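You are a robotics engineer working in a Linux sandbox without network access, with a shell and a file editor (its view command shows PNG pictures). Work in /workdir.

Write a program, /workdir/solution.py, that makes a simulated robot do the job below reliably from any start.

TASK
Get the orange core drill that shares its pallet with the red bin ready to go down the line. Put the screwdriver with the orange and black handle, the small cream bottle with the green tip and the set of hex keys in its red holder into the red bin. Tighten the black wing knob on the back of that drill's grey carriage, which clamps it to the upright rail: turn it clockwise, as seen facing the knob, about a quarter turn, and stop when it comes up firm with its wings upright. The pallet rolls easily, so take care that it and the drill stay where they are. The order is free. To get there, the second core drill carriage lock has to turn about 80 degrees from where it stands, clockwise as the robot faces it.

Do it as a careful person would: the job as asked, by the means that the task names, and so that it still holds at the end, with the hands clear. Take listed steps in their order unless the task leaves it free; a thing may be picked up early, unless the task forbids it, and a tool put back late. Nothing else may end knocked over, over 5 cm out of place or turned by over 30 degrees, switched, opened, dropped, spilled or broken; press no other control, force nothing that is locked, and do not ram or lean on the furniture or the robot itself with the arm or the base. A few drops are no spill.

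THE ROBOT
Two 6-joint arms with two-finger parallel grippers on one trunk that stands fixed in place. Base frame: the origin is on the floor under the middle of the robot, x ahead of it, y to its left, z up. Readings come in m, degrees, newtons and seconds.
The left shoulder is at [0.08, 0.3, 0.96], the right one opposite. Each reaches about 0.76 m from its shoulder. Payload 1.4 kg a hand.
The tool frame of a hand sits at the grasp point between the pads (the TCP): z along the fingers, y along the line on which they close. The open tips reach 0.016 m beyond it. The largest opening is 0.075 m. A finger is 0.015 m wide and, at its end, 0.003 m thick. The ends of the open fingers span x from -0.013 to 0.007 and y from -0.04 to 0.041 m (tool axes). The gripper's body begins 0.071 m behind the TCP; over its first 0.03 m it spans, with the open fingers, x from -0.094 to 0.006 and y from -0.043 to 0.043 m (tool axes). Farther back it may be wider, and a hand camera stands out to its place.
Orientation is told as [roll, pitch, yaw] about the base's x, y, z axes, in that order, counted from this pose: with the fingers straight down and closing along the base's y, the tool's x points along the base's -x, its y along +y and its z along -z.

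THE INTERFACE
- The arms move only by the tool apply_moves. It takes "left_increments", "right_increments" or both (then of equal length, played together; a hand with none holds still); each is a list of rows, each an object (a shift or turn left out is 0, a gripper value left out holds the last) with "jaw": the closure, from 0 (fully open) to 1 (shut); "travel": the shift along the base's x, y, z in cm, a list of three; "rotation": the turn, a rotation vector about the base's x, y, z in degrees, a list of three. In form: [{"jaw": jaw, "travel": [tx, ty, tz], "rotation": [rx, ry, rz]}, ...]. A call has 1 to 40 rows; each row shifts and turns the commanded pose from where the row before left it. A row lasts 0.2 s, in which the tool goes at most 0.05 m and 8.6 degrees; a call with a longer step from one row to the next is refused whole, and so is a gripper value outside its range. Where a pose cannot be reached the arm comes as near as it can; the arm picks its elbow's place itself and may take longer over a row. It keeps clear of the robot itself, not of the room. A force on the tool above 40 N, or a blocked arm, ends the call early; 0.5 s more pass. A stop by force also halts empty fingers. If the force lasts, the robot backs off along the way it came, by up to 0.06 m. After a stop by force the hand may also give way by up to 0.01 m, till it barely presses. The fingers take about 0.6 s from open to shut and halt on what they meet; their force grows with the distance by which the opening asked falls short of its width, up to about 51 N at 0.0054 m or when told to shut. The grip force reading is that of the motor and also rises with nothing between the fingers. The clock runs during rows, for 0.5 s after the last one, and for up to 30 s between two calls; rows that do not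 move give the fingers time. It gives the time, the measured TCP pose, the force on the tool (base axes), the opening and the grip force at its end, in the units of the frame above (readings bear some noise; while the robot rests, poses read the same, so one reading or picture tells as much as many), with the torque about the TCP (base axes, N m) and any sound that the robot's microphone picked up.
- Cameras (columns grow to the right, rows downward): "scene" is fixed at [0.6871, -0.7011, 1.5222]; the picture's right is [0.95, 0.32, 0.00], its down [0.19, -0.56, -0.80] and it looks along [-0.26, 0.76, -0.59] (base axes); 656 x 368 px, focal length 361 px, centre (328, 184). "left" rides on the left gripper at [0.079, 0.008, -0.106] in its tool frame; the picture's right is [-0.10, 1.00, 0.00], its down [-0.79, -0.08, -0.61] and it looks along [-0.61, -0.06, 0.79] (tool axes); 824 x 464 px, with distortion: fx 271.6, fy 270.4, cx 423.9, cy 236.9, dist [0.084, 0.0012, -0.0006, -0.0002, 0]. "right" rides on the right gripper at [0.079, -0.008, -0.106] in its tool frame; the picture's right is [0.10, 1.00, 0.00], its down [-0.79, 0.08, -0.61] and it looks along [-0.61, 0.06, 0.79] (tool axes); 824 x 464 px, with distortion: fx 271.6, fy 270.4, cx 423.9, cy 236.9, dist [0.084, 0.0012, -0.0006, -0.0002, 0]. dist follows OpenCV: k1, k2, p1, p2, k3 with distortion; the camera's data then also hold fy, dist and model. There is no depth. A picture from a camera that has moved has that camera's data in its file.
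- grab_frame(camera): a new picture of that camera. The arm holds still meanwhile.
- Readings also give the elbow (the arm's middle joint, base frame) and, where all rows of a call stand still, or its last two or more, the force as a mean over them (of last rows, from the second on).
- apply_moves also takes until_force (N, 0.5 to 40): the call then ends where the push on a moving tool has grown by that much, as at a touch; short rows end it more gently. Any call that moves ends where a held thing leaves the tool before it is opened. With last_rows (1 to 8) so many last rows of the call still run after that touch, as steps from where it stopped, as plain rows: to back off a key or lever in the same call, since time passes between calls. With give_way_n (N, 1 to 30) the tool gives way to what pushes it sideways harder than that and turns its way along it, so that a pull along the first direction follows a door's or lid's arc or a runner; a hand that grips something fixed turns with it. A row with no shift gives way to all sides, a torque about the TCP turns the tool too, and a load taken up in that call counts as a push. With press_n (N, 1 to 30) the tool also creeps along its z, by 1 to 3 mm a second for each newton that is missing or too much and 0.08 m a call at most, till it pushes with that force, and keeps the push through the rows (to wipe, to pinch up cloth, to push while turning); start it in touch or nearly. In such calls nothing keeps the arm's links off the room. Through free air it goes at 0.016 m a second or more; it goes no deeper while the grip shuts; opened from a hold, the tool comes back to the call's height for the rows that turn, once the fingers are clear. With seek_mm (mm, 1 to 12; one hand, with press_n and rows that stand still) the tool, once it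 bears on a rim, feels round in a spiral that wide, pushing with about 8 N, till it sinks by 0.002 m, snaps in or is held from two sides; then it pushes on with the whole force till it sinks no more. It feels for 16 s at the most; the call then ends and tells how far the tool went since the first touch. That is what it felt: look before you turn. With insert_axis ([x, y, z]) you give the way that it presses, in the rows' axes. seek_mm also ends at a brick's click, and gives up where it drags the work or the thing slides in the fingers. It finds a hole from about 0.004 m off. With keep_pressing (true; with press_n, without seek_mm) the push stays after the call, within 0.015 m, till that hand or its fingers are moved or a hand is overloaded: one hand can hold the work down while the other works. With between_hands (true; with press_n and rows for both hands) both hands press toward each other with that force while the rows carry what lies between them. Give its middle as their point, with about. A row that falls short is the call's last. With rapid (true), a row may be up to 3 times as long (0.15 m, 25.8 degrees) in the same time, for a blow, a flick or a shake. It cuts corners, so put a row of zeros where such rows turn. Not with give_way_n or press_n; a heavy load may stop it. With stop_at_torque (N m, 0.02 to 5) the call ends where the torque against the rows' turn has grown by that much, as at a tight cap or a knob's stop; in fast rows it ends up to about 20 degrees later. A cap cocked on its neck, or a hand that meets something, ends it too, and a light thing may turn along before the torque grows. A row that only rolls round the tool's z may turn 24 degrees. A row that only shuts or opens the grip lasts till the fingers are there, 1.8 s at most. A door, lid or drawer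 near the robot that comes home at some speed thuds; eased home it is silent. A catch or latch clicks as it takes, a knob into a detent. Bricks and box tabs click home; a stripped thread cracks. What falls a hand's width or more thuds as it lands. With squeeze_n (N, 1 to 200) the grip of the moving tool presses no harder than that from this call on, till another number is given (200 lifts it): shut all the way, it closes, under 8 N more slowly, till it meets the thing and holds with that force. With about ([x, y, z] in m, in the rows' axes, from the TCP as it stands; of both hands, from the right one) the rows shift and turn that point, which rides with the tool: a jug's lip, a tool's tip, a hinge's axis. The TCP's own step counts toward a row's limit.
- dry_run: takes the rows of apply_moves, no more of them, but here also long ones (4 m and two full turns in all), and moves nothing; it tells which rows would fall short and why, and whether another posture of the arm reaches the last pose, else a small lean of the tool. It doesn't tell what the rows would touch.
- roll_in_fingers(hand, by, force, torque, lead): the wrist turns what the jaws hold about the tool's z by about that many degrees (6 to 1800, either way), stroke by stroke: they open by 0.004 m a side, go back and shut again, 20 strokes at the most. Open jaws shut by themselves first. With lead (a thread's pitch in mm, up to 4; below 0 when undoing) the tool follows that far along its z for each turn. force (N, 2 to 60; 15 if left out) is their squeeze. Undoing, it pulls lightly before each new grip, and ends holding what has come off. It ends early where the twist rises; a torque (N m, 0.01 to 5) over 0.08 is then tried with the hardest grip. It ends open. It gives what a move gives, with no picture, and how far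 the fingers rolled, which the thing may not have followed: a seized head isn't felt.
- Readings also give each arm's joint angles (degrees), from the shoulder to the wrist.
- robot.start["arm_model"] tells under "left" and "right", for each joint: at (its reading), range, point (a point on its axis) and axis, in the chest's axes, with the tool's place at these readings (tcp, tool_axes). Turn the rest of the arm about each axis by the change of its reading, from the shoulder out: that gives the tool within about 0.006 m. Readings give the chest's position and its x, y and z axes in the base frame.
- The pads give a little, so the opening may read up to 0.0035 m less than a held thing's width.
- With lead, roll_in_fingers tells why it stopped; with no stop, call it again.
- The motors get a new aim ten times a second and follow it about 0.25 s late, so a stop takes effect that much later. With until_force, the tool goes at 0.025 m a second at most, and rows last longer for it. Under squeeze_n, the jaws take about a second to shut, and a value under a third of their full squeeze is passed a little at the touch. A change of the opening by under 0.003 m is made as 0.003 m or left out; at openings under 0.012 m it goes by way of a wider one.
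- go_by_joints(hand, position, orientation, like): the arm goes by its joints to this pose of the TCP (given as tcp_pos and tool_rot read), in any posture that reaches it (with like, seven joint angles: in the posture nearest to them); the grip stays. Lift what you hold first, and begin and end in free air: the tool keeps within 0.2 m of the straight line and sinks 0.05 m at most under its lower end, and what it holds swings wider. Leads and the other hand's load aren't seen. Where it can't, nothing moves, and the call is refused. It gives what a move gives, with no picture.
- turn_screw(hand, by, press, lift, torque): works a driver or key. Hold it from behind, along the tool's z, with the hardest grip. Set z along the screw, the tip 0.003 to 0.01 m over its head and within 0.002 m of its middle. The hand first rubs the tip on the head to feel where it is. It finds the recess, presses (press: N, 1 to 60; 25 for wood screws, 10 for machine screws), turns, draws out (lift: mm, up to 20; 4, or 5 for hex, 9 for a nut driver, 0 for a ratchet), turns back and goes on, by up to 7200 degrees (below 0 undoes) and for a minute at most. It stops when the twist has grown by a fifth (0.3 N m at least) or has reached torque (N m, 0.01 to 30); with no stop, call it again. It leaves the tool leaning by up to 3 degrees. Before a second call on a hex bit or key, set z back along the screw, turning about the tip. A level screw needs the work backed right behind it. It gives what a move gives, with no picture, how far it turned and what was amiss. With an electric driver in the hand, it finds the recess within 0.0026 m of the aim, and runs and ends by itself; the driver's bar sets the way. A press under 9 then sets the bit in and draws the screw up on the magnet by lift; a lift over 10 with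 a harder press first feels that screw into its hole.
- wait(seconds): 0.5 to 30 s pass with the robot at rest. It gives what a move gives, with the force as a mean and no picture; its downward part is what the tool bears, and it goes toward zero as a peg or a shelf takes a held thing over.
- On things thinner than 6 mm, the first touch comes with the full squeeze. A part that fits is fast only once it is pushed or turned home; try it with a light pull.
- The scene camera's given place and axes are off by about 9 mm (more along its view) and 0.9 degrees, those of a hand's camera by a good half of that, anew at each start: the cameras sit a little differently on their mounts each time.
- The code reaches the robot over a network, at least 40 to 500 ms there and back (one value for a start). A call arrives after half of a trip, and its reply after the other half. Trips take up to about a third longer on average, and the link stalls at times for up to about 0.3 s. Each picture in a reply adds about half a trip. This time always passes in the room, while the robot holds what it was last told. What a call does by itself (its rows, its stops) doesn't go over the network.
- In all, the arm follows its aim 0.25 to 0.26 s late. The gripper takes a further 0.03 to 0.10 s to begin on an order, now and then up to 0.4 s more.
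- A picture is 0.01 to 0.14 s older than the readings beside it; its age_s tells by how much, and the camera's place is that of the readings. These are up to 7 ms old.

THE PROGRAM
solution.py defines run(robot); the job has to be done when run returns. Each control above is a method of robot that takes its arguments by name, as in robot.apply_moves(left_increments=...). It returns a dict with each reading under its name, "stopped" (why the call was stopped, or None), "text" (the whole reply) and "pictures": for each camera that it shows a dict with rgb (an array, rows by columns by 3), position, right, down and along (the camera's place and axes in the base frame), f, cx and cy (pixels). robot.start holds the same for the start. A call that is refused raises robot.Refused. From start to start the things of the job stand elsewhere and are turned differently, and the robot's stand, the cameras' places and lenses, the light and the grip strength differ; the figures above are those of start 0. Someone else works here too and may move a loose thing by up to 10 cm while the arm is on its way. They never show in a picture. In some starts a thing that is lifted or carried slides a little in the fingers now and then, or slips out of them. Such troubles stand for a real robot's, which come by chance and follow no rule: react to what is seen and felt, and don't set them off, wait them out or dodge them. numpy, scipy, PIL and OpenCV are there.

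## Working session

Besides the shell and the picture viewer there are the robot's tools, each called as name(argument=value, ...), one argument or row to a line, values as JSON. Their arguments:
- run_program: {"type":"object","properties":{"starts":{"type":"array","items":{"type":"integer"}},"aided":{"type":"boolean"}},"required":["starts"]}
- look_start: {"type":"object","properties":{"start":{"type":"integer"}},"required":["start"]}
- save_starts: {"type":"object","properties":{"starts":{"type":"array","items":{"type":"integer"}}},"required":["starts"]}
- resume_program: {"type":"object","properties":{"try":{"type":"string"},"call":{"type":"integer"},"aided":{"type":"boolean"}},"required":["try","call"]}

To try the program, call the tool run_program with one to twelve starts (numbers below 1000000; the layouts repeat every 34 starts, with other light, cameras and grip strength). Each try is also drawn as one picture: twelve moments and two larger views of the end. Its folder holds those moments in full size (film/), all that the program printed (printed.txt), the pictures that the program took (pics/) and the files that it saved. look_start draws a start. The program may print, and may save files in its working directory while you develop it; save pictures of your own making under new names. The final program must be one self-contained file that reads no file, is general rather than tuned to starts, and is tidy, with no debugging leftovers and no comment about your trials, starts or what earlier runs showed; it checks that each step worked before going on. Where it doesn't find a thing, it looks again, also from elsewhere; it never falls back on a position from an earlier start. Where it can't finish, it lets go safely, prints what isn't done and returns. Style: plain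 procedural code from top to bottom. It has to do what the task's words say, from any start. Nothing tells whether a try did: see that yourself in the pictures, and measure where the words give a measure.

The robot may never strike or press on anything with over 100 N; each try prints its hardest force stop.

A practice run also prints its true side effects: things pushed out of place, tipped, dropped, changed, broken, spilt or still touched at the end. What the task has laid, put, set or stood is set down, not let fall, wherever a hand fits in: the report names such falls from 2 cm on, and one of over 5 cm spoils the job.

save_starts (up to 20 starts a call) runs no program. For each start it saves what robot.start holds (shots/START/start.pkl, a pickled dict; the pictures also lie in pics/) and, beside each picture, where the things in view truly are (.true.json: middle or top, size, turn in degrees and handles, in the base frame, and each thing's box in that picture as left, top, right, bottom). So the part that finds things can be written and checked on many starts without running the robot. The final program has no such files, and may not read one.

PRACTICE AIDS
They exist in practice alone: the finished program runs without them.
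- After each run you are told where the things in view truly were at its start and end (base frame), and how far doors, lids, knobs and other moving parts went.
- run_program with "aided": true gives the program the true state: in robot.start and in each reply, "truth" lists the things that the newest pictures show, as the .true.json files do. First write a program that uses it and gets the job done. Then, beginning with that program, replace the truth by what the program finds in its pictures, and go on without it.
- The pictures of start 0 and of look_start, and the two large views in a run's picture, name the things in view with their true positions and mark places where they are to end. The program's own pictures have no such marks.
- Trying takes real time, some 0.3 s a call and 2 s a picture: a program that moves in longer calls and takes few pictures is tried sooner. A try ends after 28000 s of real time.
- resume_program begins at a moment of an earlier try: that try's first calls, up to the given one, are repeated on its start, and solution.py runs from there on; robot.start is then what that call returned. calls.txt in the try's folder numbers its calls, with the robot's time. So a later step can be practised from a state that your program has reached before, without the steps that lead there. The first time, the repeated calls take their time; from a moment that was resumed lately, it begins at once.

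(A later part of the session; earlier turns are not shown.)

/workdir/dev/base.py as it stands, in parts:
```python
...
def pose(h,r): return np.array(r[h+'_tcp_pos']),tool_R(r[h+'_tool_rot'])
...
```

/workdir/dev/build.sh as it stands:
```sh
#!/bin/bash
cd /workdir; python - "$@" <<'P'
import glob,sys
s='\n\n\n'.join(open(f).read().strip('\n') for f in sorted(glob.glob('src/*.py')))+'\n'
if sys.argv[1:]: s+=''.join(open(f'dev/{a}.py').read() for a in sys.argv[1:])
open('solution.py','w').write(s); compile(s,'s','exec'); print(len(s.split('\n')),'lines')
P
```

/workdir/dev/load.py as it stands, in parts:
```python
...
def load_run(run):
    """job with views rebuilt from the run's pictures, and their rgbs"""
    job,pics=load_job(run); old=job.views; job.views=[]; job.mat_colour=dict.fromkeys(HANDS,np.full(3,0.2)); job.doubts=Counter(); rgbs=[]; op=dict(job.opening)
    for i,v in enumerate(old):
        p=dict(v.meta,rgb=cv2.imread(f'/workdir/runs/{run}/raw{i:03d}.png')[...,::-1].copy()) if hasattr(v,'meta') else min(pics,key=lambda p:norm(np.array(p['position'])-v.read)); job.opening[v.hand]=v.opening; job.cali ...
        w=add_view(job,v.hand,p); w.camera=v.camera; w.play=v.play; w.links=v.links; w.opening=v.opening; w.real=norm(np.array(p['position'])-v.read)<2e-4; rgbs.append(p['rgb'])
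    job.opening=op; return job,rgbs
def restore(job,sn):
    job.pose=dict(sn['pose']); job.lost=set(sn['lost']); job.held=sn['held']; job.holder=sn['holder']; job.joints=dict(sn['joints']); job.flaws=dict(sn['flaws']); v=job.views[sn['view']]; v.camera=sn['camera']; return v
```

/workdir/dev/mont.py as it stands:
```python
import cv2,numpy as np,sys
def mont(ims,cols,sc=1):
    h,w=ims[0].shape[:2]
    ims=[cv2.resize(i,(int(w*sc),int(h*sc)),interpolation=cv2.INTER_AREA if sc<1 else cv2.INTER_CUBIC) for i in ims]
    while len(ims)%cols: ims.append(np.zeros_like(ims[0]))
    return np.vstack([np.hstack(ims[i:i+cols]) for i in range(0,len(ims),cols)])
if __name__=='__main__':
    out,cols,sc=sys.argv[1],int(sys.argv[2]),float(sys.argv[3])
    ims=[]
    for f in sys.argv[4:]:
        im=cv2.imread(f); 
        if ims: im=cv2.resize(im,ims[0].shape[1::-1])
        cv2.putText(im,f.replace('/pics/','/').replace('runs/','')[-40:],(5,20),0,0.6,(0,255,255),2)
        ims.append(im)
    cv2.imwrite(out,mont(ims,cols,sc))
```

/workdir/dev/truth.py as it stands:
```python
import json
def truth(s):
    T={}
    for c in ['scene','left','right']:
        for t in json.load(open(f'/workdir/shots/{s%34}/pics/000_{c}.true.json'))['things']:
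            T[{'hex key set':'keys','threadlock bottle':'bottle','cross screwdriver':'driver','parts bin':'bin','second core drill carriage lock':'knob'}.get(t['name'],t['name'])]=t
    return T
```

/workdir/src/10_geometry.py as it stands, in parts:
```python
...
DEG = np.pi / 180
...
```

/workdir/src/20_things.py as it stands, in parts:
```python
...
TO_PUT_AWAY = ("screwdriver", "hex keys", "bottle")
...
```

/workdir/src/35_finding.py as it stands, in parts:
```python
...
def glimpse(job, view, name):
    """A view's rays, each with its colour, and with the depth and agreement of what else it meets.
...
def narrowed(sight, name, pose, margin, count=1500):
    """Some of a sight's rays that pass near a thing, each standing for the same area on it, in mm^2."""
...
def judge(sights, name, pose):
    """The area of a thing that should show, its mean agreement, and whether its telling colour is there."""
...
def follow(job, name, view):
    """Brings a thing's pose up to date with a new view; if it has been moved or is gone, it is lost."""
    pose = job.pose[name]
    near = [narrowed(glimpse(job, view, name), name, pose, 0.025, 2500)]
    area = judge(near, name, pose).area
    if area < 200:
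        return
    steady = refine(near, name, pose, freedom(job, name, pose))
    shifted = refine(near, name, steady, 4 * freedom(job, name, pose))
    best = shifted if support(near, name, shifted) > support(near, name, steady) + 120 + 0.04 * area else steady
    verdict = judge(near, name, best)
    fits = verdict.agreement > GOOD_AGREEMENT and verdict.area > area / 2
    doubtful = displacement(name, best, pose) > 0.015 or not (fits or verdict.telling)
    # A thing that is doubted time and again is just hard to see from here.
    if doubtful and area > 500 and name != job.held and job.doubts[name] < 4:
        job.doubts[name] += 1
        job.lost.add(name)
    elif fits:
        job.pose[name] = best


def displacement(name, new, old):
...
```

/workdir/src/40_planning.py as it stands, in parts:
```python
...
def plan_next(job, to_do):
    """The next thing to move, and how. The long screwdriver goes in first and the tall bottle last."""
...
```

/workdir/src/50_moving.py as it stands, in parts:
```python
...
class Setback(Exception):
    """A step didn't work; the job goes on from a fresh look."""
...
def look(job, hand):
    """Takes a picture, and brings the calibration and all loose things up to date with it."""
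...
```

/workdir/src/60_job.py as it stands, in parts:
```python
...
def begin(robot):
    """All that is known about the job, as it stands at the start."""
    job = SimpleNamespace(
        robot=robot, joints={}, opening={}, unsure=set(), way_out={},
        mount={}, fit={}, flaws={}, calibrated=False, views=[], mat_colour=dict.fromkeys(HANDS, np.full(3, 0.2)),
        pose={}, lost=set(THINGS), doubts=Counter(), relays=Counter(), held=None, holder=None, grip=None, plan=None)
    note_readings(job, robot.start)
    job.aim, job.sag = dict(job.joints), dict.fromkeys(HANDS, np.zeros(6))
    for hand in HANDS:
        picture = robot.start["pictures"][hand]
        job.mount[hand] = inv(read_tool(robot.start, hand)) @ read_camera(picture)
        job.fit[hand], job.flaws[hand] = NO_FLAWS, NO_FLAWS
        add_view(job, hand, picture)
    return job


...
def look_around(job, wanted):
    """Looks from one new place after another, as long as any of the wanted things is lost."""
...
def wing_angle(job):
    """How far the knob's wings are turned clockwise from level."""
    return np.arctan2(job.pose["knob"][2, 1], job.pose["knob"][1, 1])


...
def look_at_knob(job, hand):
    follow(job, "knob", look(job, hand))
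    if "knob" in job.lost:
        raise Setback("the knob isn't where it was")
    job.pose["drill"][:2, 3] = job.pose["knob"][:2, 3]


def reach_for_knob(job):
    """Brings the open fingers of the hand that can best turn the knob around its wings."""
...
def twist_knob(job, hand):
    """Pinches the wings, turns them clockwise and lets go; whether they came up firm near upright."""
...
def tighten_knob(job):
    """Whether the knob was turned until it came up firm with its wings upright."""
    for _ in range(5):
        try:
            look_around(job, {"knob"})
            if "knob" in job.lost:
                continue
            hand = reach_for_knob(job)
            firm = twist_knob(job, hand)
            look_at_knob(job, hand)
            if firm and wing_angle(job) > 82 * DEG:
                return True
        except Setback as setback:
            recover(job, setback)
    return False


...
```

```bash
cd /workdir; cat > dev/replay.py <<'E'
# replay all follow() calls of given runs with the current code
from load import *
names=sys.argv[1].split(',')
for run in sys.argv[2:]:
    job,rgbs=load_run(run)
    for sn in job.snapshots:
        n=sn['name']; kind='held' if n==sn['held'] else n
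        if kind not in names: continue
        v=restore(job,sn); job.doubts=Counter(); p0=job.pose[n].copy()
        near=[narrowed(glimpse(job,v,n),n,p0,0.025,2500)]; j0=judge(near,n,p0)
        follow(job,n,v); p=job.pose[n]; j=judge(near,n,p); t=sn['truth'].get(n)
        e0=(p0[:3,3]-t['centre'])*1000; e=(p[:3,3]-t['centre'])*1000
        ea=(sn['after'][:3,3]-t['centre'])*1000 if sn.get('after') is not None else None
        ang=f"wing {np.degrees(np.arctan2(p0[2,1],p0[1,1])):.0f}->{np.degrees(np.arctan2(p[2,1],p[1,1])):.0f} true {t['now']-90:.0f}" if n=='knob' else ''
        if kind=='bin' and n not in job.lost and sn.get('after') is not None: continue
        print(run,sn['view'],n,'LOST' if n in job.lost else 'same' if np.allclose(p,p0) else 'upd ',f'area {j0.area:.0f} agr {j0.agreement:.2f}->{j.agreement:.2f} tell {j.telling}',e0.round(),e.round(),None if ea is None else ea.round(),ang,flush=True)
E
cd dev; export OMP_NUM_THREADS=1; (python replay.py knob,bin $(cd ../runs; ls -d 014_* | head -5) > /tmp/a.txt 2>&1 &  python replay.py knob,bin $(cd ../runs; ls -d 014_* | tail -5) > /tmp/b.txt 2>&1; wait); cat /tmp/a.txt /tmp/b.txt
```

```text
014_start0 16 knob upd  area 249 agr 0.65->0.66 tell True [-4.  7. -1.] [-4.  7. -2.] [-4.  7. -2.] wing 1->1 true 0
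014_start0 17 knob upd  area 223 agr 0.79->0.81 tell True [-4.  7. -2.] [-4.  7. -2.] [-4.  7. -2.] wing 1->1 true 0
014_start0 18 knob upd  area 270 agr 0.72->0.82 tell True [-4.  7. -2.] [-4.  7. -1.] [-5.  7. -1.] wing 90->91 true 90
014_start11 16 knob upd  area 237 agr 0.64->0.76 tell True [ 2.  2. -3.] [ 1.  2. -3.] [ 1.  2. -3.] wing 0->5 true 0
014_start11 17 knob upd  area 224 agr 0.77->0.94 tell True [ 1.  2. -3.] [ 2.  2. -3.] [ 1.  2. -3.] wing 5->2 true 0
014_start11 18 knob upd  area 208 agr -0.91->0.54 tell True [ 1. -2. -3.] [ 2.  2. -3.] [ 1.  3. -3.] wing 90->90 true 90
014_start13 16 knob upd  area 225 agr 0.85->0.91 tell True [-9.  3. -2.] [-9.  3. -2.] [-10.   3.  -2.] wing 0->2 true 0
014_start13 17 knob upd  area 222 agr 0.88->0.94 tell True [-10.   3.  -2.] [-10.   4.  -2.] [-10.   4.  -2.] wing 2->4 true 0
014_start13 18 knob upd  area 224 agr 0.24->0.91 tell True [-10.   4.  -2.] [-9.  6. -2.] [-9.  6. -2.] wing 90->89 true 90
Traceback (most recent call last):
  File "/workdir/dev/replay.py", line 5, in <module>
    job,rgbs=load_run(run)
             ~~~~~~~~^^^^^
  File "/workdir/dev/load.py", line 29, in load_run
    job,pics=load_job(run); old=job.views; job.views=[]; job.mat_colour=dict.fromkeys(HANDS,np.full(3,0.2)); job.doubts=Counter(); rgbs=[]; op=dict(job.opening)
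             ~~~~~~~~^^^^^
  File "/workdir/dev/load.py", line 24, in load_job
    job=pickle.load(gzip.open(f'/workdir/runs/{run}/job.pkl.gz')); files=sorted(glob.glob(f'/workdir/runs/{run}/pics/*_left.png')+glob.glob(f'/workdir/runs/{run}/pics/*_right.png'))
EOFError: Ran out of input
014_start18 16 knob upd  area 229 agr 0.76->0.89 tell True [-9. -0. -2.] [-9.  0. -1.] [-9.  0. -1.] wing 0->-0 true 0
014_start18 17 knob upd  area 212 agr 0.69->0.84 tell True [-9.  0. -1.] [-9.  0.  0.] [-9.  0. -0.] wing -1->0 true 0
014_start18 18 knob upd  area 258 agr 0.32->0.82 tell True [-9.  3. -0.] [-10.   1.   1.] [-10.   1.   1.] wing 90->91 true 90
014_start19 16 knob upd  area 237 agr 0.63->0.69 tell True [-19. -10.  -2.] [-19. -10.  -3.] [-19. -10.  -3.] wing 3->5 true 0
014_start19 17 knob upd  area 244 agr 0.77->0.81 tell True [-19. -10.  -3.] [-19. -10.  -3.] [-19. -10.  -3.] wing 4->8 true 0
014_start19 18 knob upd  area 222 agr -0.25->0.66 tell True [-19. -10.  -3.] [-19.  -7.  -3.] [-19.  -7.  -3.] wing 90->91 true 90
014_start19 70 bin LOST area 5759 agr 0.46->0.46 tell True [-12.  -9.   0.] [-12.  -9.   0.] [  4. -11.   0.] 
014_start20 16 knob upd  area 229 agr 0.81->0.82 tell True [ 1.  4. -1.] [ 1.  4. -2.] [ 1.  4. -2.] wing 1->-2 true 0
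014_start20 17 knob upd  area 234 agr 0.69->0.82 tell True [ 1.  4. -2.] [ 1.  4. -1.] [ 1.  4. -1.] wing -2->-1 true 0
014_start20 18 knob upd  area 258 agr 0.62->0.72 tell True [1. 4. 0.] [1. 4. 1.] [1. 3. 1.] wing 90->91 true 90
014_start22 16 knob upd  area 261 agr 0.87->0.91 tell True [-15.   3.  -1.] [-15.   2.  -1.] [-15.   3.  -1.] wing -1->-0 true 0
014_start22 17 knob upd  area 240 agr 0.84->0.91 tell True [-15.   3.  -1.] [-15.   2.  -2.] [-15.   2.  -2.] wing -1->-2 true 0
014_start22 18 knob upd  area 279 agr 0.67->0.77 tell True [-15.   2.  -2.] [-15.   2.  -1.] [-15.   2.  -1.] wing 90->91 true 90
014_start8 16 knob upd  area 235 agr 0.49->0.88 tell True [-6.  3. -2.] [-6.  3. -3.] [-6.  3. -3.] wing -1->2 true 0
014_start8 17 knob upd  area 221 agr 0.88->0.91 tell True [-6.  3. -3.] [-6.  4. -3.] [-6.  3. -3.] wing 2->2 true 0
014_start8 18 knob upd  area 245 agr 0.17->0.79 tell True [-6.  3. -3.] [-6.  5. -3.] [-6.  5. -2.] wing 90->89 true 90
```

```bash
cd /workdir; ls -la runs/014_start14 | head -20; tail -3 runs/014_start14/log.txt; tail -5 runs/014_start14/printed.txt; cat dev/held.py | head -40; cat dev/plantest.py; df -h . | tail -1
```

```text
total 44588
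drwxr-xr-x  4 agent agent    4096 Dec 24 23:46 .
drwxr-xr-x 41 agent agent    4096 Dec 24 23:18 ..
-rw-r--r--  1 agent agent    7297 Jan  1  1970 calls.txt
drwxr-xr-x  2 agent agent    4096 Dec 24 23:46 film
-rw-r--r--  1 agent agent 1846492 Jan  1  1970 film.png
-rw-r--r--  1 agent agent  325533 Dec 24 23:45 job.pkl.gz
-rw-r--r--  1 agent agent   27824 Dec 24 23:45 log.txt
-rw-r--r--  1 agent agent   91208 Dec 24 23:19 look016.jpg
-rw-r--r--  1 agent agent   90295 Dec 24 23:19 look017.jpg
-rw-r--r--  1 agent agent   98803 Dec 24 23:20 look018.jpg
-rw-r--r--  1 agent agent   93257 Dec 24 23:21 look019.jpg
-rw-r--r--  1 agent agent   91164 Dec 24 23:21 look020.jpg
-rw-r--r--  1 agent agent   98095 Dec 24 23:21 look021.jpg
-rw-r--r--  1 agent agent   97513 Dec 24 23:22 look022.jpg
-rw-r--r--  1 agent agent  105251 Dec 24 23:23 look023.jpg
-rw-r--r--  1 agent agent   98941 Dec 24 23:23 look024.jpg
-rw-r--r--  1 agent agent   98747 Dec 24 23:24 look025.jpg
-rw-r--r--  1 agent agent   99761 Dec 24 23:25 look026.jpg
-rw-r--r--  1 agent agent   94526 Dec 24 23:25 look027.jpg
[  692]    TRUTH moved bottle [  0.   0. -12.] tilt 90 
[  692]   jaw left 48 -> 48.4
[  701] END bin 48,104,0 -0.4 | knob 4,118,-0 -0.0 | bott 2,3,108 | hex  45,106,-9 -0.7 | scre 46,102,-3 2.7 real 1751 cpu 130 views 61
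  File "solution.py", line 1577, in run
    import gzip; pickle.dump(job, gzip.open('job.pkl.gz', 'wb', 1))
                 ~~~~~~~~~~~^^^^^^^^^^^^^^^^^^^^^^^^^^^^^^^^^^^^^^^
_pickle.PicklingError: Can't pickle <function <lambda> at 0x7f35f6a6c360>: import of module '<run_path>' failed
import sys; sys.path.insert(0,'/workdir/dev')
from load import *
cases=pickle.load(open('/workdir/out/held.pkl','rb'))
for name in sys.argv[1:]:
  R=[]
  for c in cases:
    sn=c['sn']; v=c['view']
    if sn['name']!=name: continue
    v.ways=ray_grid(v.lens,v.shape)
    job=SimpleNamespace(views={sn['view']:v}); restore(job,sn); tool=tool_now(job,job.holder); p0=job.pose[name]; job.grip=inv(tool)@p0
    down=unit(tool[:3,:3]@(tool[:3,:3].T@-Z*[1,0,1])); row=[]
    for pert in (np.eye(4),frame(-0.015*down),tool@frame(axes=about(Y,0.2))@inv(tool)):
        job.pose[name]=pert@p0; follow(job,name,v)
        d=difference(inv(tool)@job.pose[name],inv(tool)@p0); row+=[*(d[:3]*1000),np.degrees(d[4]),(job.pose[name]-p0)[2,3]*1000]
    R.append(row); g=(sn['pose']['bin'][2,3]-sn['truth']['bin']['centre'][2])
    print(f"{c['run']:12s} {sn['view']:3d} true dz {(sn['truth'][name]['centre'][2]-p0[2,3])*1000:4.0f} |",' | '.join(' '.join(f'{x:4.0f}' for x in row[i:i+5]) for i in (0,5,10)))
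  print(name,'rms',np.sqrt((np.array(R)**2).mean(0)).round(1))
exec(open('/workdir/dev/load.py').read())
def describe(job,p):
    tool=job.pose[p.name]@inv(p.grip); t2=p.spot@inv(seated(p.name,p.grip)); tilt=np.degrees(np.arctan2(-tool[2,0],-tool[2,2]))
    drop=p.spot[2,3]+extent(p.name,p.goal.rest)[0][2]-MAT_Z-.003*p.goal.into_bin
    return f"{p.name[:3]}{p.hand[0].upper()}>{'BIN' if p.goal.into_bin else 'mat'} c{p.cost:.0f} t{tilt:.0f}"+(f' drop{drop*1000:.0f}' if drop>0.007 else '')
def settle(p):
    a=p.spot[:3,0]; R=p.spot[:3,:3] if a[2]>.7 else about(Z,np.arctan2(a[1],a[0]))@p.goal.rest
    return frame([*p.spot[:2,3],MAT_Z+.003*p.goal.into_bin-extent(p.name,R)[0][2]],R)
def make(s): return SimpleNamespace(pose=true_poses(s),lost=set(),held=None,flaws={h:NO_FLAWS for h in HANDS},joints={h:mirrored(h,PARKED) for h in HANDS},relays={n:0 for n in TO_PUT_AWAY})
if __name__=='__main__':
  for s in eval(sys.argv[1]):
    job=make(s); o=[]; t=time.time()
    for k in range(10):
        todo=[n for n in TO_PUT_AWAY if not in_bin(job,n)]
        if not todo: break
        p=plan_next(job,todo)
        if p is None: o.append('STUCK'); break
        o.append(describe(job,p)); job.pose[p.name]=settle(p); job.relays[p.name]+=not p.goal.into_bin
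    print(s,f'{time.time()-t:.0f}s',' | '.join(o),flush=True)
/dev/vda        252G  4.2G   77G   6% /
```

```bash
cd /workdir/dev; export OMP_NUM_THREADS=1; (python replay.py held,bin 014_start0 014_start11 014_start13 014_start15 013_start1 013_start17 > /tmp/a.txt 2>&1 &  python replay.py held,bin $(cd ../runs; ls -d 014_* | tail -5) > /tmp/b.txt 2>&1; wait); cat /tmp/a.txt /tmp/b.txt | cut -c1-150
```

```text
014_start0 21 screwdriver upd  area 286 agr 0.66->0.73 tell True [-1.  6.  0.] [-1.  6. -1.] [-1.  6. -0.] 
014_start0 25 screwdriver upd  area 885 agr 0.81->0.87 tell True [-5.  8. -0.] [-5.  8. -1.] [-5.  8. -1.] 
014_start0 29 hex keys upd  area 555 agr 0.72->0.75 tell True [-4.  6.  0.] [-4.  6.  2.] [-4.  7.  1.] 
014_start0 33 bottle upd  area 2547 agr 0.78->0.80 tell False [-2.  5. -0.] [-2.  5.  2.] [-2.  5.  2.] 
014_start11 21 screwdriver upd  area 512 agr 0.70->0.75 tell True [4. 4. 2.] [4. 5. 0.] [ 4.  6. -1.] 
014_start11 25 hex keys upd  area 388 agr 0.40->0.53 tell False [ 6. -1.  0.] [ 6. -1.  1.] [ 6. -1.  2.] 
014_start11 29 hex keys upd  area 529 agr 0.80->0.84 tell False [6. 4. 1.] [6. 4. 2.] [6. 4. 1.] 
014_start11 33 bottle upd  area 2469 agr 0.82->0.86 tell False [ 7.  3. -2.] [8. 3. 0.] [7. 3. 2.] 
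014_start13 21 screwdriver upd  area 1073 agr 0.79->0.85 tell True [-7.  3. -0.] [-7.  2.  1.] [-7.  2.  1.] 
014_start13 25 hex keys upd  area 927 agr 0.67->0.68 tell True [-5.  2. -0.] [-5.  2.  1.] [-5.  2.  1.] 
014_start13 29 bottle upd  area 2449 agr 0.88->0.88 tell False [-5.  7. -0.] [-5.  7. -0.] [-5.  7.  1.] 
014_start15 34 screwdriver upd  area 762 agr 0.81->0.82 tell True [-12.  -3.   5.] [-12.  -3.   5.] [-12.  -3.   5.] 
014_start15 38 hex keys upd  area 652 agr 0.65->0.69 tell True [-6. -2. -1.] [-6. -2. -1.] [-6. -2. -0.] 
014_start15 42 bottle upd  area 2424 agr 0.68->0.86 tell False [-6. -0. 25.] [-6.  0.  2.] [-5.  1.  1.] 
014_start15 43 bottle upd  area 2817 agr 0.87->0.90 tell True [-4.  1.  1.] [-5.  1. -1.] [-5.  1. -2.] 
013_start1 24 screwdriver upd  area 537 agr 0.66->0.85 tell True [-4. -7.  2.] [-5. -6.  4.] [-3. -5.  3.] 
013_start1 28 hex keys upd  area 623 agr 0.65->0.67 tell True [ 1. -1. -0.] [ 1. -2.  0.] [ 2. -2.  0.] 
013_start1 32 bottle upd  area 2504 agr 0.51->0.53 tell False [-1. -2. -0.] [-0. -2.  2.] [ -8. -18.  -9.] 
013_start1 33 bottle upd  area 2220 agr 0.91->0.93 tell False [-13. -17.  -7.] [-13. -17.  -5.] [-14. -18.  -7.] 
013_start17 21 screwdriver upd  area 772 agr 0.62->0.69 tell True [-10.   4.   2.] [-9.  4.  1.] [-10.   4.   1.] 
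013_start17 25 screwdriver upd  area 595 agr 0.75->0.76 tell True [-7.  7.  0.] [-7.  7. -0.] [-7.  7. -1.] 
013_start17 29 hex keys upd  area 666 agr 0.58->0.65 tell True [-9.  6. -1.] [-9.  6.  0.] [-8.  6. -1.] 
013_start17 33 hex keys upd  area 709 agr 0.77->0.77 tell True [-7.  9. -1.] [-7.  9. -1.] [-6.  8. -1.] 
013_start17 37 bottle upd  area 2634 agr 0.70->0.74 tell False [-6.  8. -1.] [-6.  8.  1.] [-11. -15.  -3.] 
013_start17 38 bottle upd  area 2308 agr 0.94->0.94 tell False [15.  1.  7.] [16. -0. -0.] [14.  1.  3.] 
014_start18 23 screwdriver upd  area 825 agr 0.80->0.87 tell True [-9. -1.  1.] [-9. -1. -1.] [-9. -0. -1.] 
014_start18 27 screwdriver upd  area 868 agr 0.79->0.81 tell True [-10.  -0.   0.] [-10.  -0.  -0.] [-10.  -0.   0.] 
014_start18 31 hex keys upd  area 433 agr 0.60->0.66 tell True [-8.  3.  1.] [-8.  3.  3.] [-8.  3.  3.] 
014_start18 35 bottle upd  area 2608 agr 0.77->0.78 tell False [-7.  1. -0.] [-7.  1.  1.] [ -5.  -1. -26.] 
014_start18 36 bottle upd  area 2279 agr 0.55->0.86 tell False [-13.   6. -25.] [-13.   7.   2.] [-12.   6. -17.] 
014_start19 21 screwdriver upd  area 995 agr 0.64->0.66 tell True [-12.  -8.   0.] [-13.  -8.  -0.] [-13.  -8.   1.] 
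014_start19 25 screwdriver upd  area 621 agr 0.74->0.82 tell True [-14.  -8.   0.] [-13.  -7.  -1.] [-13.  -7.  -2.] 
014_start19 29 hex keys upd  area 601 agr 0.29->0.33 tell True [-11.  -9.   3.] [-11.  -9.   2.] [-11.  -9.   5.] 
014_start19 70 bin LOST area 5759 agr 0.46->0.46 tell True [-12.  -9.   0.] [-12.  -9.   0.] [  4. -11.   0.] 
014_start20 21 screwdriver upd  area 777 agr 0.77->0.79 tell True [ 4.  4. -1.] [ 4.  4. -1.] [ 4.  4. -1.] 
014_start20 25 screwdriver upd  area 519 agr 0.85->0.89 tell True [-0.  3.  2.] [-0.  3.  3.] [-0.  3.  3.] 
014_start20 29 hex keys upd  area 1302 agr 0.55->0.55 tell True [-0.  5.  1.] [-0.  5.  2.] [-0.  5.  2.] 
014_start22 42 screwdriver upd  area 661 agr 0.70->0.72 tell True [-19.   4.   6.] [-19.   4.   5.] [-19.   4.   6.] 
014_start22 50 screwdriver upd  area 660 agr 0.77->0.83 tell True [-12.   3.   8.] [-12.   3.   7.] [-12.   3.   5.] 
014_start22 58 hex keys same area 1491 agr 0.46->0.46 tell True [-14.   2.  -0.] [-14.   2.  -0.] [-14.   2.   0.] 
014_start22 68 bottle upd  area 313 agr 0.60->0.68 tell True [-14.   1.  -2.] [-14.   1.  -4.] [-14.   2.  -5.] 
014_start8 21 screwdriver upd  area 1043 agr 0.84->0.85 tell True [-7.  3. -1.] [-7.  3. -1.] [-7.  3.  0.] 
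014_start8 30 hex keys upd  area 830 agr 0.64->0.67 tell True [-2.  3. -1.] [-2.  3.  0.] [-2.  3.  1.] 
014_start8 34 bottle upd  area 2462 agr 0.85->0.87 tell False [-3.  5. -1.] [-3.  5.  1.] [-3.  5.  1.] 
```

```bash
cd /workdir; cp -r src old/src6; python - <<'E'
import sys; sys.path.insert(0,'/workdir/dev'); from sub import sub
sub('35','''    """Brings a thing's pose up to date with a new view; if it has been moved or is gone, it is lost."""''','''    """Whether a new view shows a thing about where it was; if it has been moved or is gone, it is lost."""''')
sub('35','''    if area < 200:
        return
''','''    if area < (120 if name == "knob" else 200):
        return False
''')
sub('35','''    elif fits:
        job.pose[name] = best
''','''    elif fits:
        job.pose[name] = best
    return fits and name not in job.lost
''')
sub('60','''    follow(job, "knob", look(job, hand))
    if "knob" in job.lost:
        raise Setback("the knob isn't where it was")
''','''    if not follow(job, "knob", look(job, hand)):
        job.lost.add("knob")
        raise Setback("the knob wasn't seen where it should be")
''')
sub('60','''    for _ in range(5):
        try:
            look_around(job, {"knob"})
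            if "knob" in job.lost:
                continue
            hand = reach_for_knob(job)
            firm = twist_knob(job, hand)
            look_at_knob(job, hand)
            if firm and wing_angle(job) > 82 * DEG:
                return True
''','''    firm = False
    for _ in range(7):
        try:
            look_around(job, {"knob"})
            if "knob" in job.lost:
                continue
            if firm and wing_angle(job) > 82 * DEG:
                return True
            hand = reach_for_knob(job)
            firm = twist_knob(job, hand)
            look_at_knob(job, hand)
''')
sub('dev/plantest.py',"relays={n:0 for n in TO_PUT_AWAY}","relays=Counter()")
sub('dev/plantest.py',"""        p=plan_next(job,todo)
        if p is None: o.append('STUCK'); break
""","""        try: p=plan_next(job,todo)
        except Setback: o.append('STUCK'); break
""")
E
cat dev/drill.py; export OMP_NUM_THREADS=1; cd dev; (python plantest.py 'range(0,34,2)' > /tmp/a.txt 2>&1 & python plantest.py 'range(1,34,2)' > /tmp/b.txt 2>&1; wait); sort -n /tmp/a.txt /tmp/b.txt
```

```text
import sys; sys.path.insert(0,'/workdir/dev')
from load import *
for run in sys.argv[1:]:
    try: job,rgbs=load_run(run); sn=job.snapshots[0]; T=sn['truth']; k=T['knob']['centre']
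    except Exception as e: print(run,'skip'); continue
    off=sn['pose']['bin'][:2,3]-T['bin']['centre'][:2]
    views=job.views[:16]; true=frame([k[0]+off[0],k[1]+off[1],MAT_Z]); res=[]
    for i in range(3):
        job.pose={'bin':sn['pose']['bin']}; job.lost=set(THINGS)-{'bin'}; job.held=None
        if not search(job,'drill',views): res.append('no drill'); continue
        s=str(((job.pose['drill']-true)[:2,3]*1000).round().astype(int))
        ok=search(job,'knob',[v for v in views if faces_knob(job,v)])
        res.append(s+(str(((job.pose['knob']-true)[:3,3]*1000-[0,0,374]).round().astype(int))+f'{np.degrees(wing_angle(job)):.0f}' if ok else 'NO KNOB'))
    print(run,'   '.join(res))
0 8s scrR>mat c9 t38 | scrL>BIN c7 t21 | hexL>BIN c7 t-20 drop12 | botL>BIN c2 t52
1 5s scrL>BIN c6 t31 drop9 | hexL>BIN c5 t15 drop13 | botL>BIN c2 t53
2 4s scrR>BIN c9 t33 drop8 | hexL>BIN c8 t47 drop12 | botL>BIN c2 t38
3 10s scrR>BIN c12 t42 drop9 | hexR>mat c8 t40 | hexL>BIN c7 t44 drop14 | botR>BIN c2 t53
4 8s scrL>BIN c9 t45 drop9 | hexR>mat c10 t43 | hexL>BIN c6 t44 drop11 | botL>BIN c3 t58
5 4s scrR>BIN c7 t24 | hexR>BIN c9 t47 drop15 | botL>BIN c2 t51
6 6s scrR>mat c10 t31 | scrL>BIN c6 t40 | hexL>BIN c6 t29 drop7 | botL>BIN c4 t64
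7 7s scrR>mat c10 t38 | scrL>BIN c6 t42 drop9 | hexL>BIN c7 t42 drop16 | botR>BIN c2 t56
8 4s scrR>BIN c7 t1 | hexR>BIN c7 t47 drop12 | botL>BIN c2 t51
9 9s scrR>BIN c7 t10 drop10 | hexL>mat c31 t51 | hexL>BIN c6 t45 drop11 | botR>BIN c2 t53
10 11s botR>mat c3 t51 | scrR>mat c14 t-6 | scrL>BIN c7 t45 drop11 | hexL>BIN c6 t40 drop13 | botL>BIN c1 t52
11 13s scrR>mat c14 t37 | scrL>BIN c7 t39 drop11 | hexR>mat c21 t46 | hexR>BIN c17 t45 drop17 | botL>BIN c2 t45
12 3s scrR>BIN c7 t40 | hexL>BIN c8 t45 drop11 | botR>BIN c2 t49
13 3s scrR>BIN c5 t12 | hexR>BIN c6 t44 drop13 | botR>BIN c2 t46
14 7s scrR>mat c6 t2 | scrL>BIN c5 t17 | hexL>BIN c6 t24 drop14 | botL>BIN c2 t49
15 3s scrR>BIN c9 t15 drop14 | hexL>BIN c7 t42 drop14 | botR>BIN c2 t54
16 3s scrR>BIN c9 t31 | hexL>BIN c6 t35 drop12 | botL>BIN c2 t51
17 9s scrR>mat c12 t15 | scrL>BIN c7 t35 | hexL>BIN c19 t46 drop21 | botL>BIN c2 t46
18 7s scrR>mat c8 t20 | scrL>BIN c7 t24 | hexL>BIN c5 t44 drop11 | botL>BIN c2 t46
19 7s scrR>mat c7 t-23 | scrL>BIN c6 t23 | hexL>BIN c7 t46 drop15 | botL>BIN c3 t57
20 3s scrR>BIN c9 t35 drop12 | hexL>BIN c5 t6 drop12 | botL>BIN c1 t51
21 9s scrL>BIN c8 t45 drop10 | hexL>mat c16 t45 | hexL>BIN c5 t39 drop11 | botR>BIN c2 t49
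22 4s scrR>BIN c9 t33 drop10 | hexL>BIN c6 t35 drop12 | botL>BIN c2 t51
23 4s scrR>BIN c6 t6 | hexL>BIN c5 t41 drop13 | botR>BIN c2 t49
24 4s scrR>BIN c8 t18 | hexL>BIN c5 t40 drop12 | botL>BIN c2 t53
25 11s scrR>mat c10 t2 | scrL>BIN c6 t36 | hexL>BIN c10 t29 drop17 | botL>BIN c2 t50
26 4s scrR>BIN c7 t11 drop7 | hexR>BIN c8 t45 drop16 | botR>BIN c3 t55
27 11s scrR>mat c7 t17 | scrL>BIN c5 t23 | hexR>mat c10 t44 | hexL>BIN c5 t42 drop12 | botL>BIN c2 t45
28 8s scrR>BIN c7 t9 drop13 | hexR>mat c10 t32 | hexL>BIN c5 t45 drop13 | botL>BIN c2 t50
29 6s scrR>mat c9 t-4 | scrL>BIN c5 t29 | hexL>BIN c6 t41 drop13 | botL>BIN c2 t52
30 10s scrR>BIN c6 t38 | botL>mat c3 t54 | hexL>BIN c13 t48 drop17 | botL>BIN c2 t47
31 3s scrR>BIN c6 t15 | hexL>BIN c8 t40 drop13 | botL>BIN c1 t-23
32 4s scrR>BIN c9 t16 drop13 | hexL>BIN c6 t45 drop11 | botL>BIN c2 t46
33 13s scrR>mat c9 t-1 | scrL>BIN c6 t33 drop11 | hexR>mat c15 t-22 | hexL>BIN c6 t31 drop9 | botL>BIN c2 t50
```

```bash
cd /workdir/dev; export OMP_NUM_THREADS=1; (python drill.py 014_start0 014_start11 014_start13 014_start15 014_start18 013_start1 013_start3 013_start4 > /tmp/a.txt 2>&1 & python drill.py 014_start19 014_start20 014_start22 014_start8 013_start5 013_start6 013_start7 013_start9 > /tmp/b.txt 2>&1; wait); cat /tmp/a.txt /tmp/b.txt; cd ..; dev/build.sh hook
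```

```text
014_start0 [-5  5][ 0  1 -2]1   [-4  1][ 0  2 -1]3   [2 1][ 0  1 -1]1
014_start11 [-1  4][ 1  2 -3]-3   [-6  8][-1  4 -2]1   [-2  8][ 0  3 -3]-0
014_start13 [0 4][-1  1 -1]-0   [-5  5][-1  1 -1]0   [-3  2][-2  2 -1]0
014_start15 [-1  7][-3 -1 -2]-2   [-6  3][-2 -2 -2]-1   [-3  1][-3 -2 -1]-1
014_start18 [-2  2][ 0 -1  0]1   [-1 -1][ 0 -1  0]0   [ 0 -1][0 0 0]-0
013_start1 [-2  4][-3  0 -1]0   [-2  3][-3  0 -1]0   [-2  2][-3  0 -1]1
013_start3 [-3  4][-4  2 -3]1   [-2  5][-4  1 -3]-2   [-5  5][-4  1 -3]0
013_start4 [-3 -1][-3 -1 -1]1   [-2  0][-4 -1 -1]1   [-5 -6][-4 -1 -1]5
014_start19 [-2 -2][-7 -1 -1]2   [-5  3][-8 -1 -2]1   [-3  1][-7 -1 -1]2
014_start20 [-4  1][-1  3 -1]0   [-6  4][1 3 0]1   [-2  6][-1  3 -1]-1
014_start22 [-4  2][-1  1 -1]-1   [-4 -3][-1  1 -1]0   [-2 -2][-1  1 -1]-0
014_start8 [-1  1][-1  1 -1]-0   [-2  8][-1  1 -1]-0   [0 2][-1  2 -1]-0
013_start5 [-1  2][-2  0 -2]-0   [0 2][-3  0 -2]0   [-1  0][-3  0 -2]1
013_start6 [-5  0][-5 -1 -1]1   [-6  0][-5 -1 -1]1   [-6  0][-4  0 -1]0
013_start7 [-4  5][-3  2 -2]-0   [-8  6][-2  1 -2]-1   [-5  2][-2  2 -2]-1
013_start9 [-4  2][-2 -1 -2]-0   [-5 -1][-1  1 -1]0   [-6  0][ 0  1 -1]1
1595 lines
```

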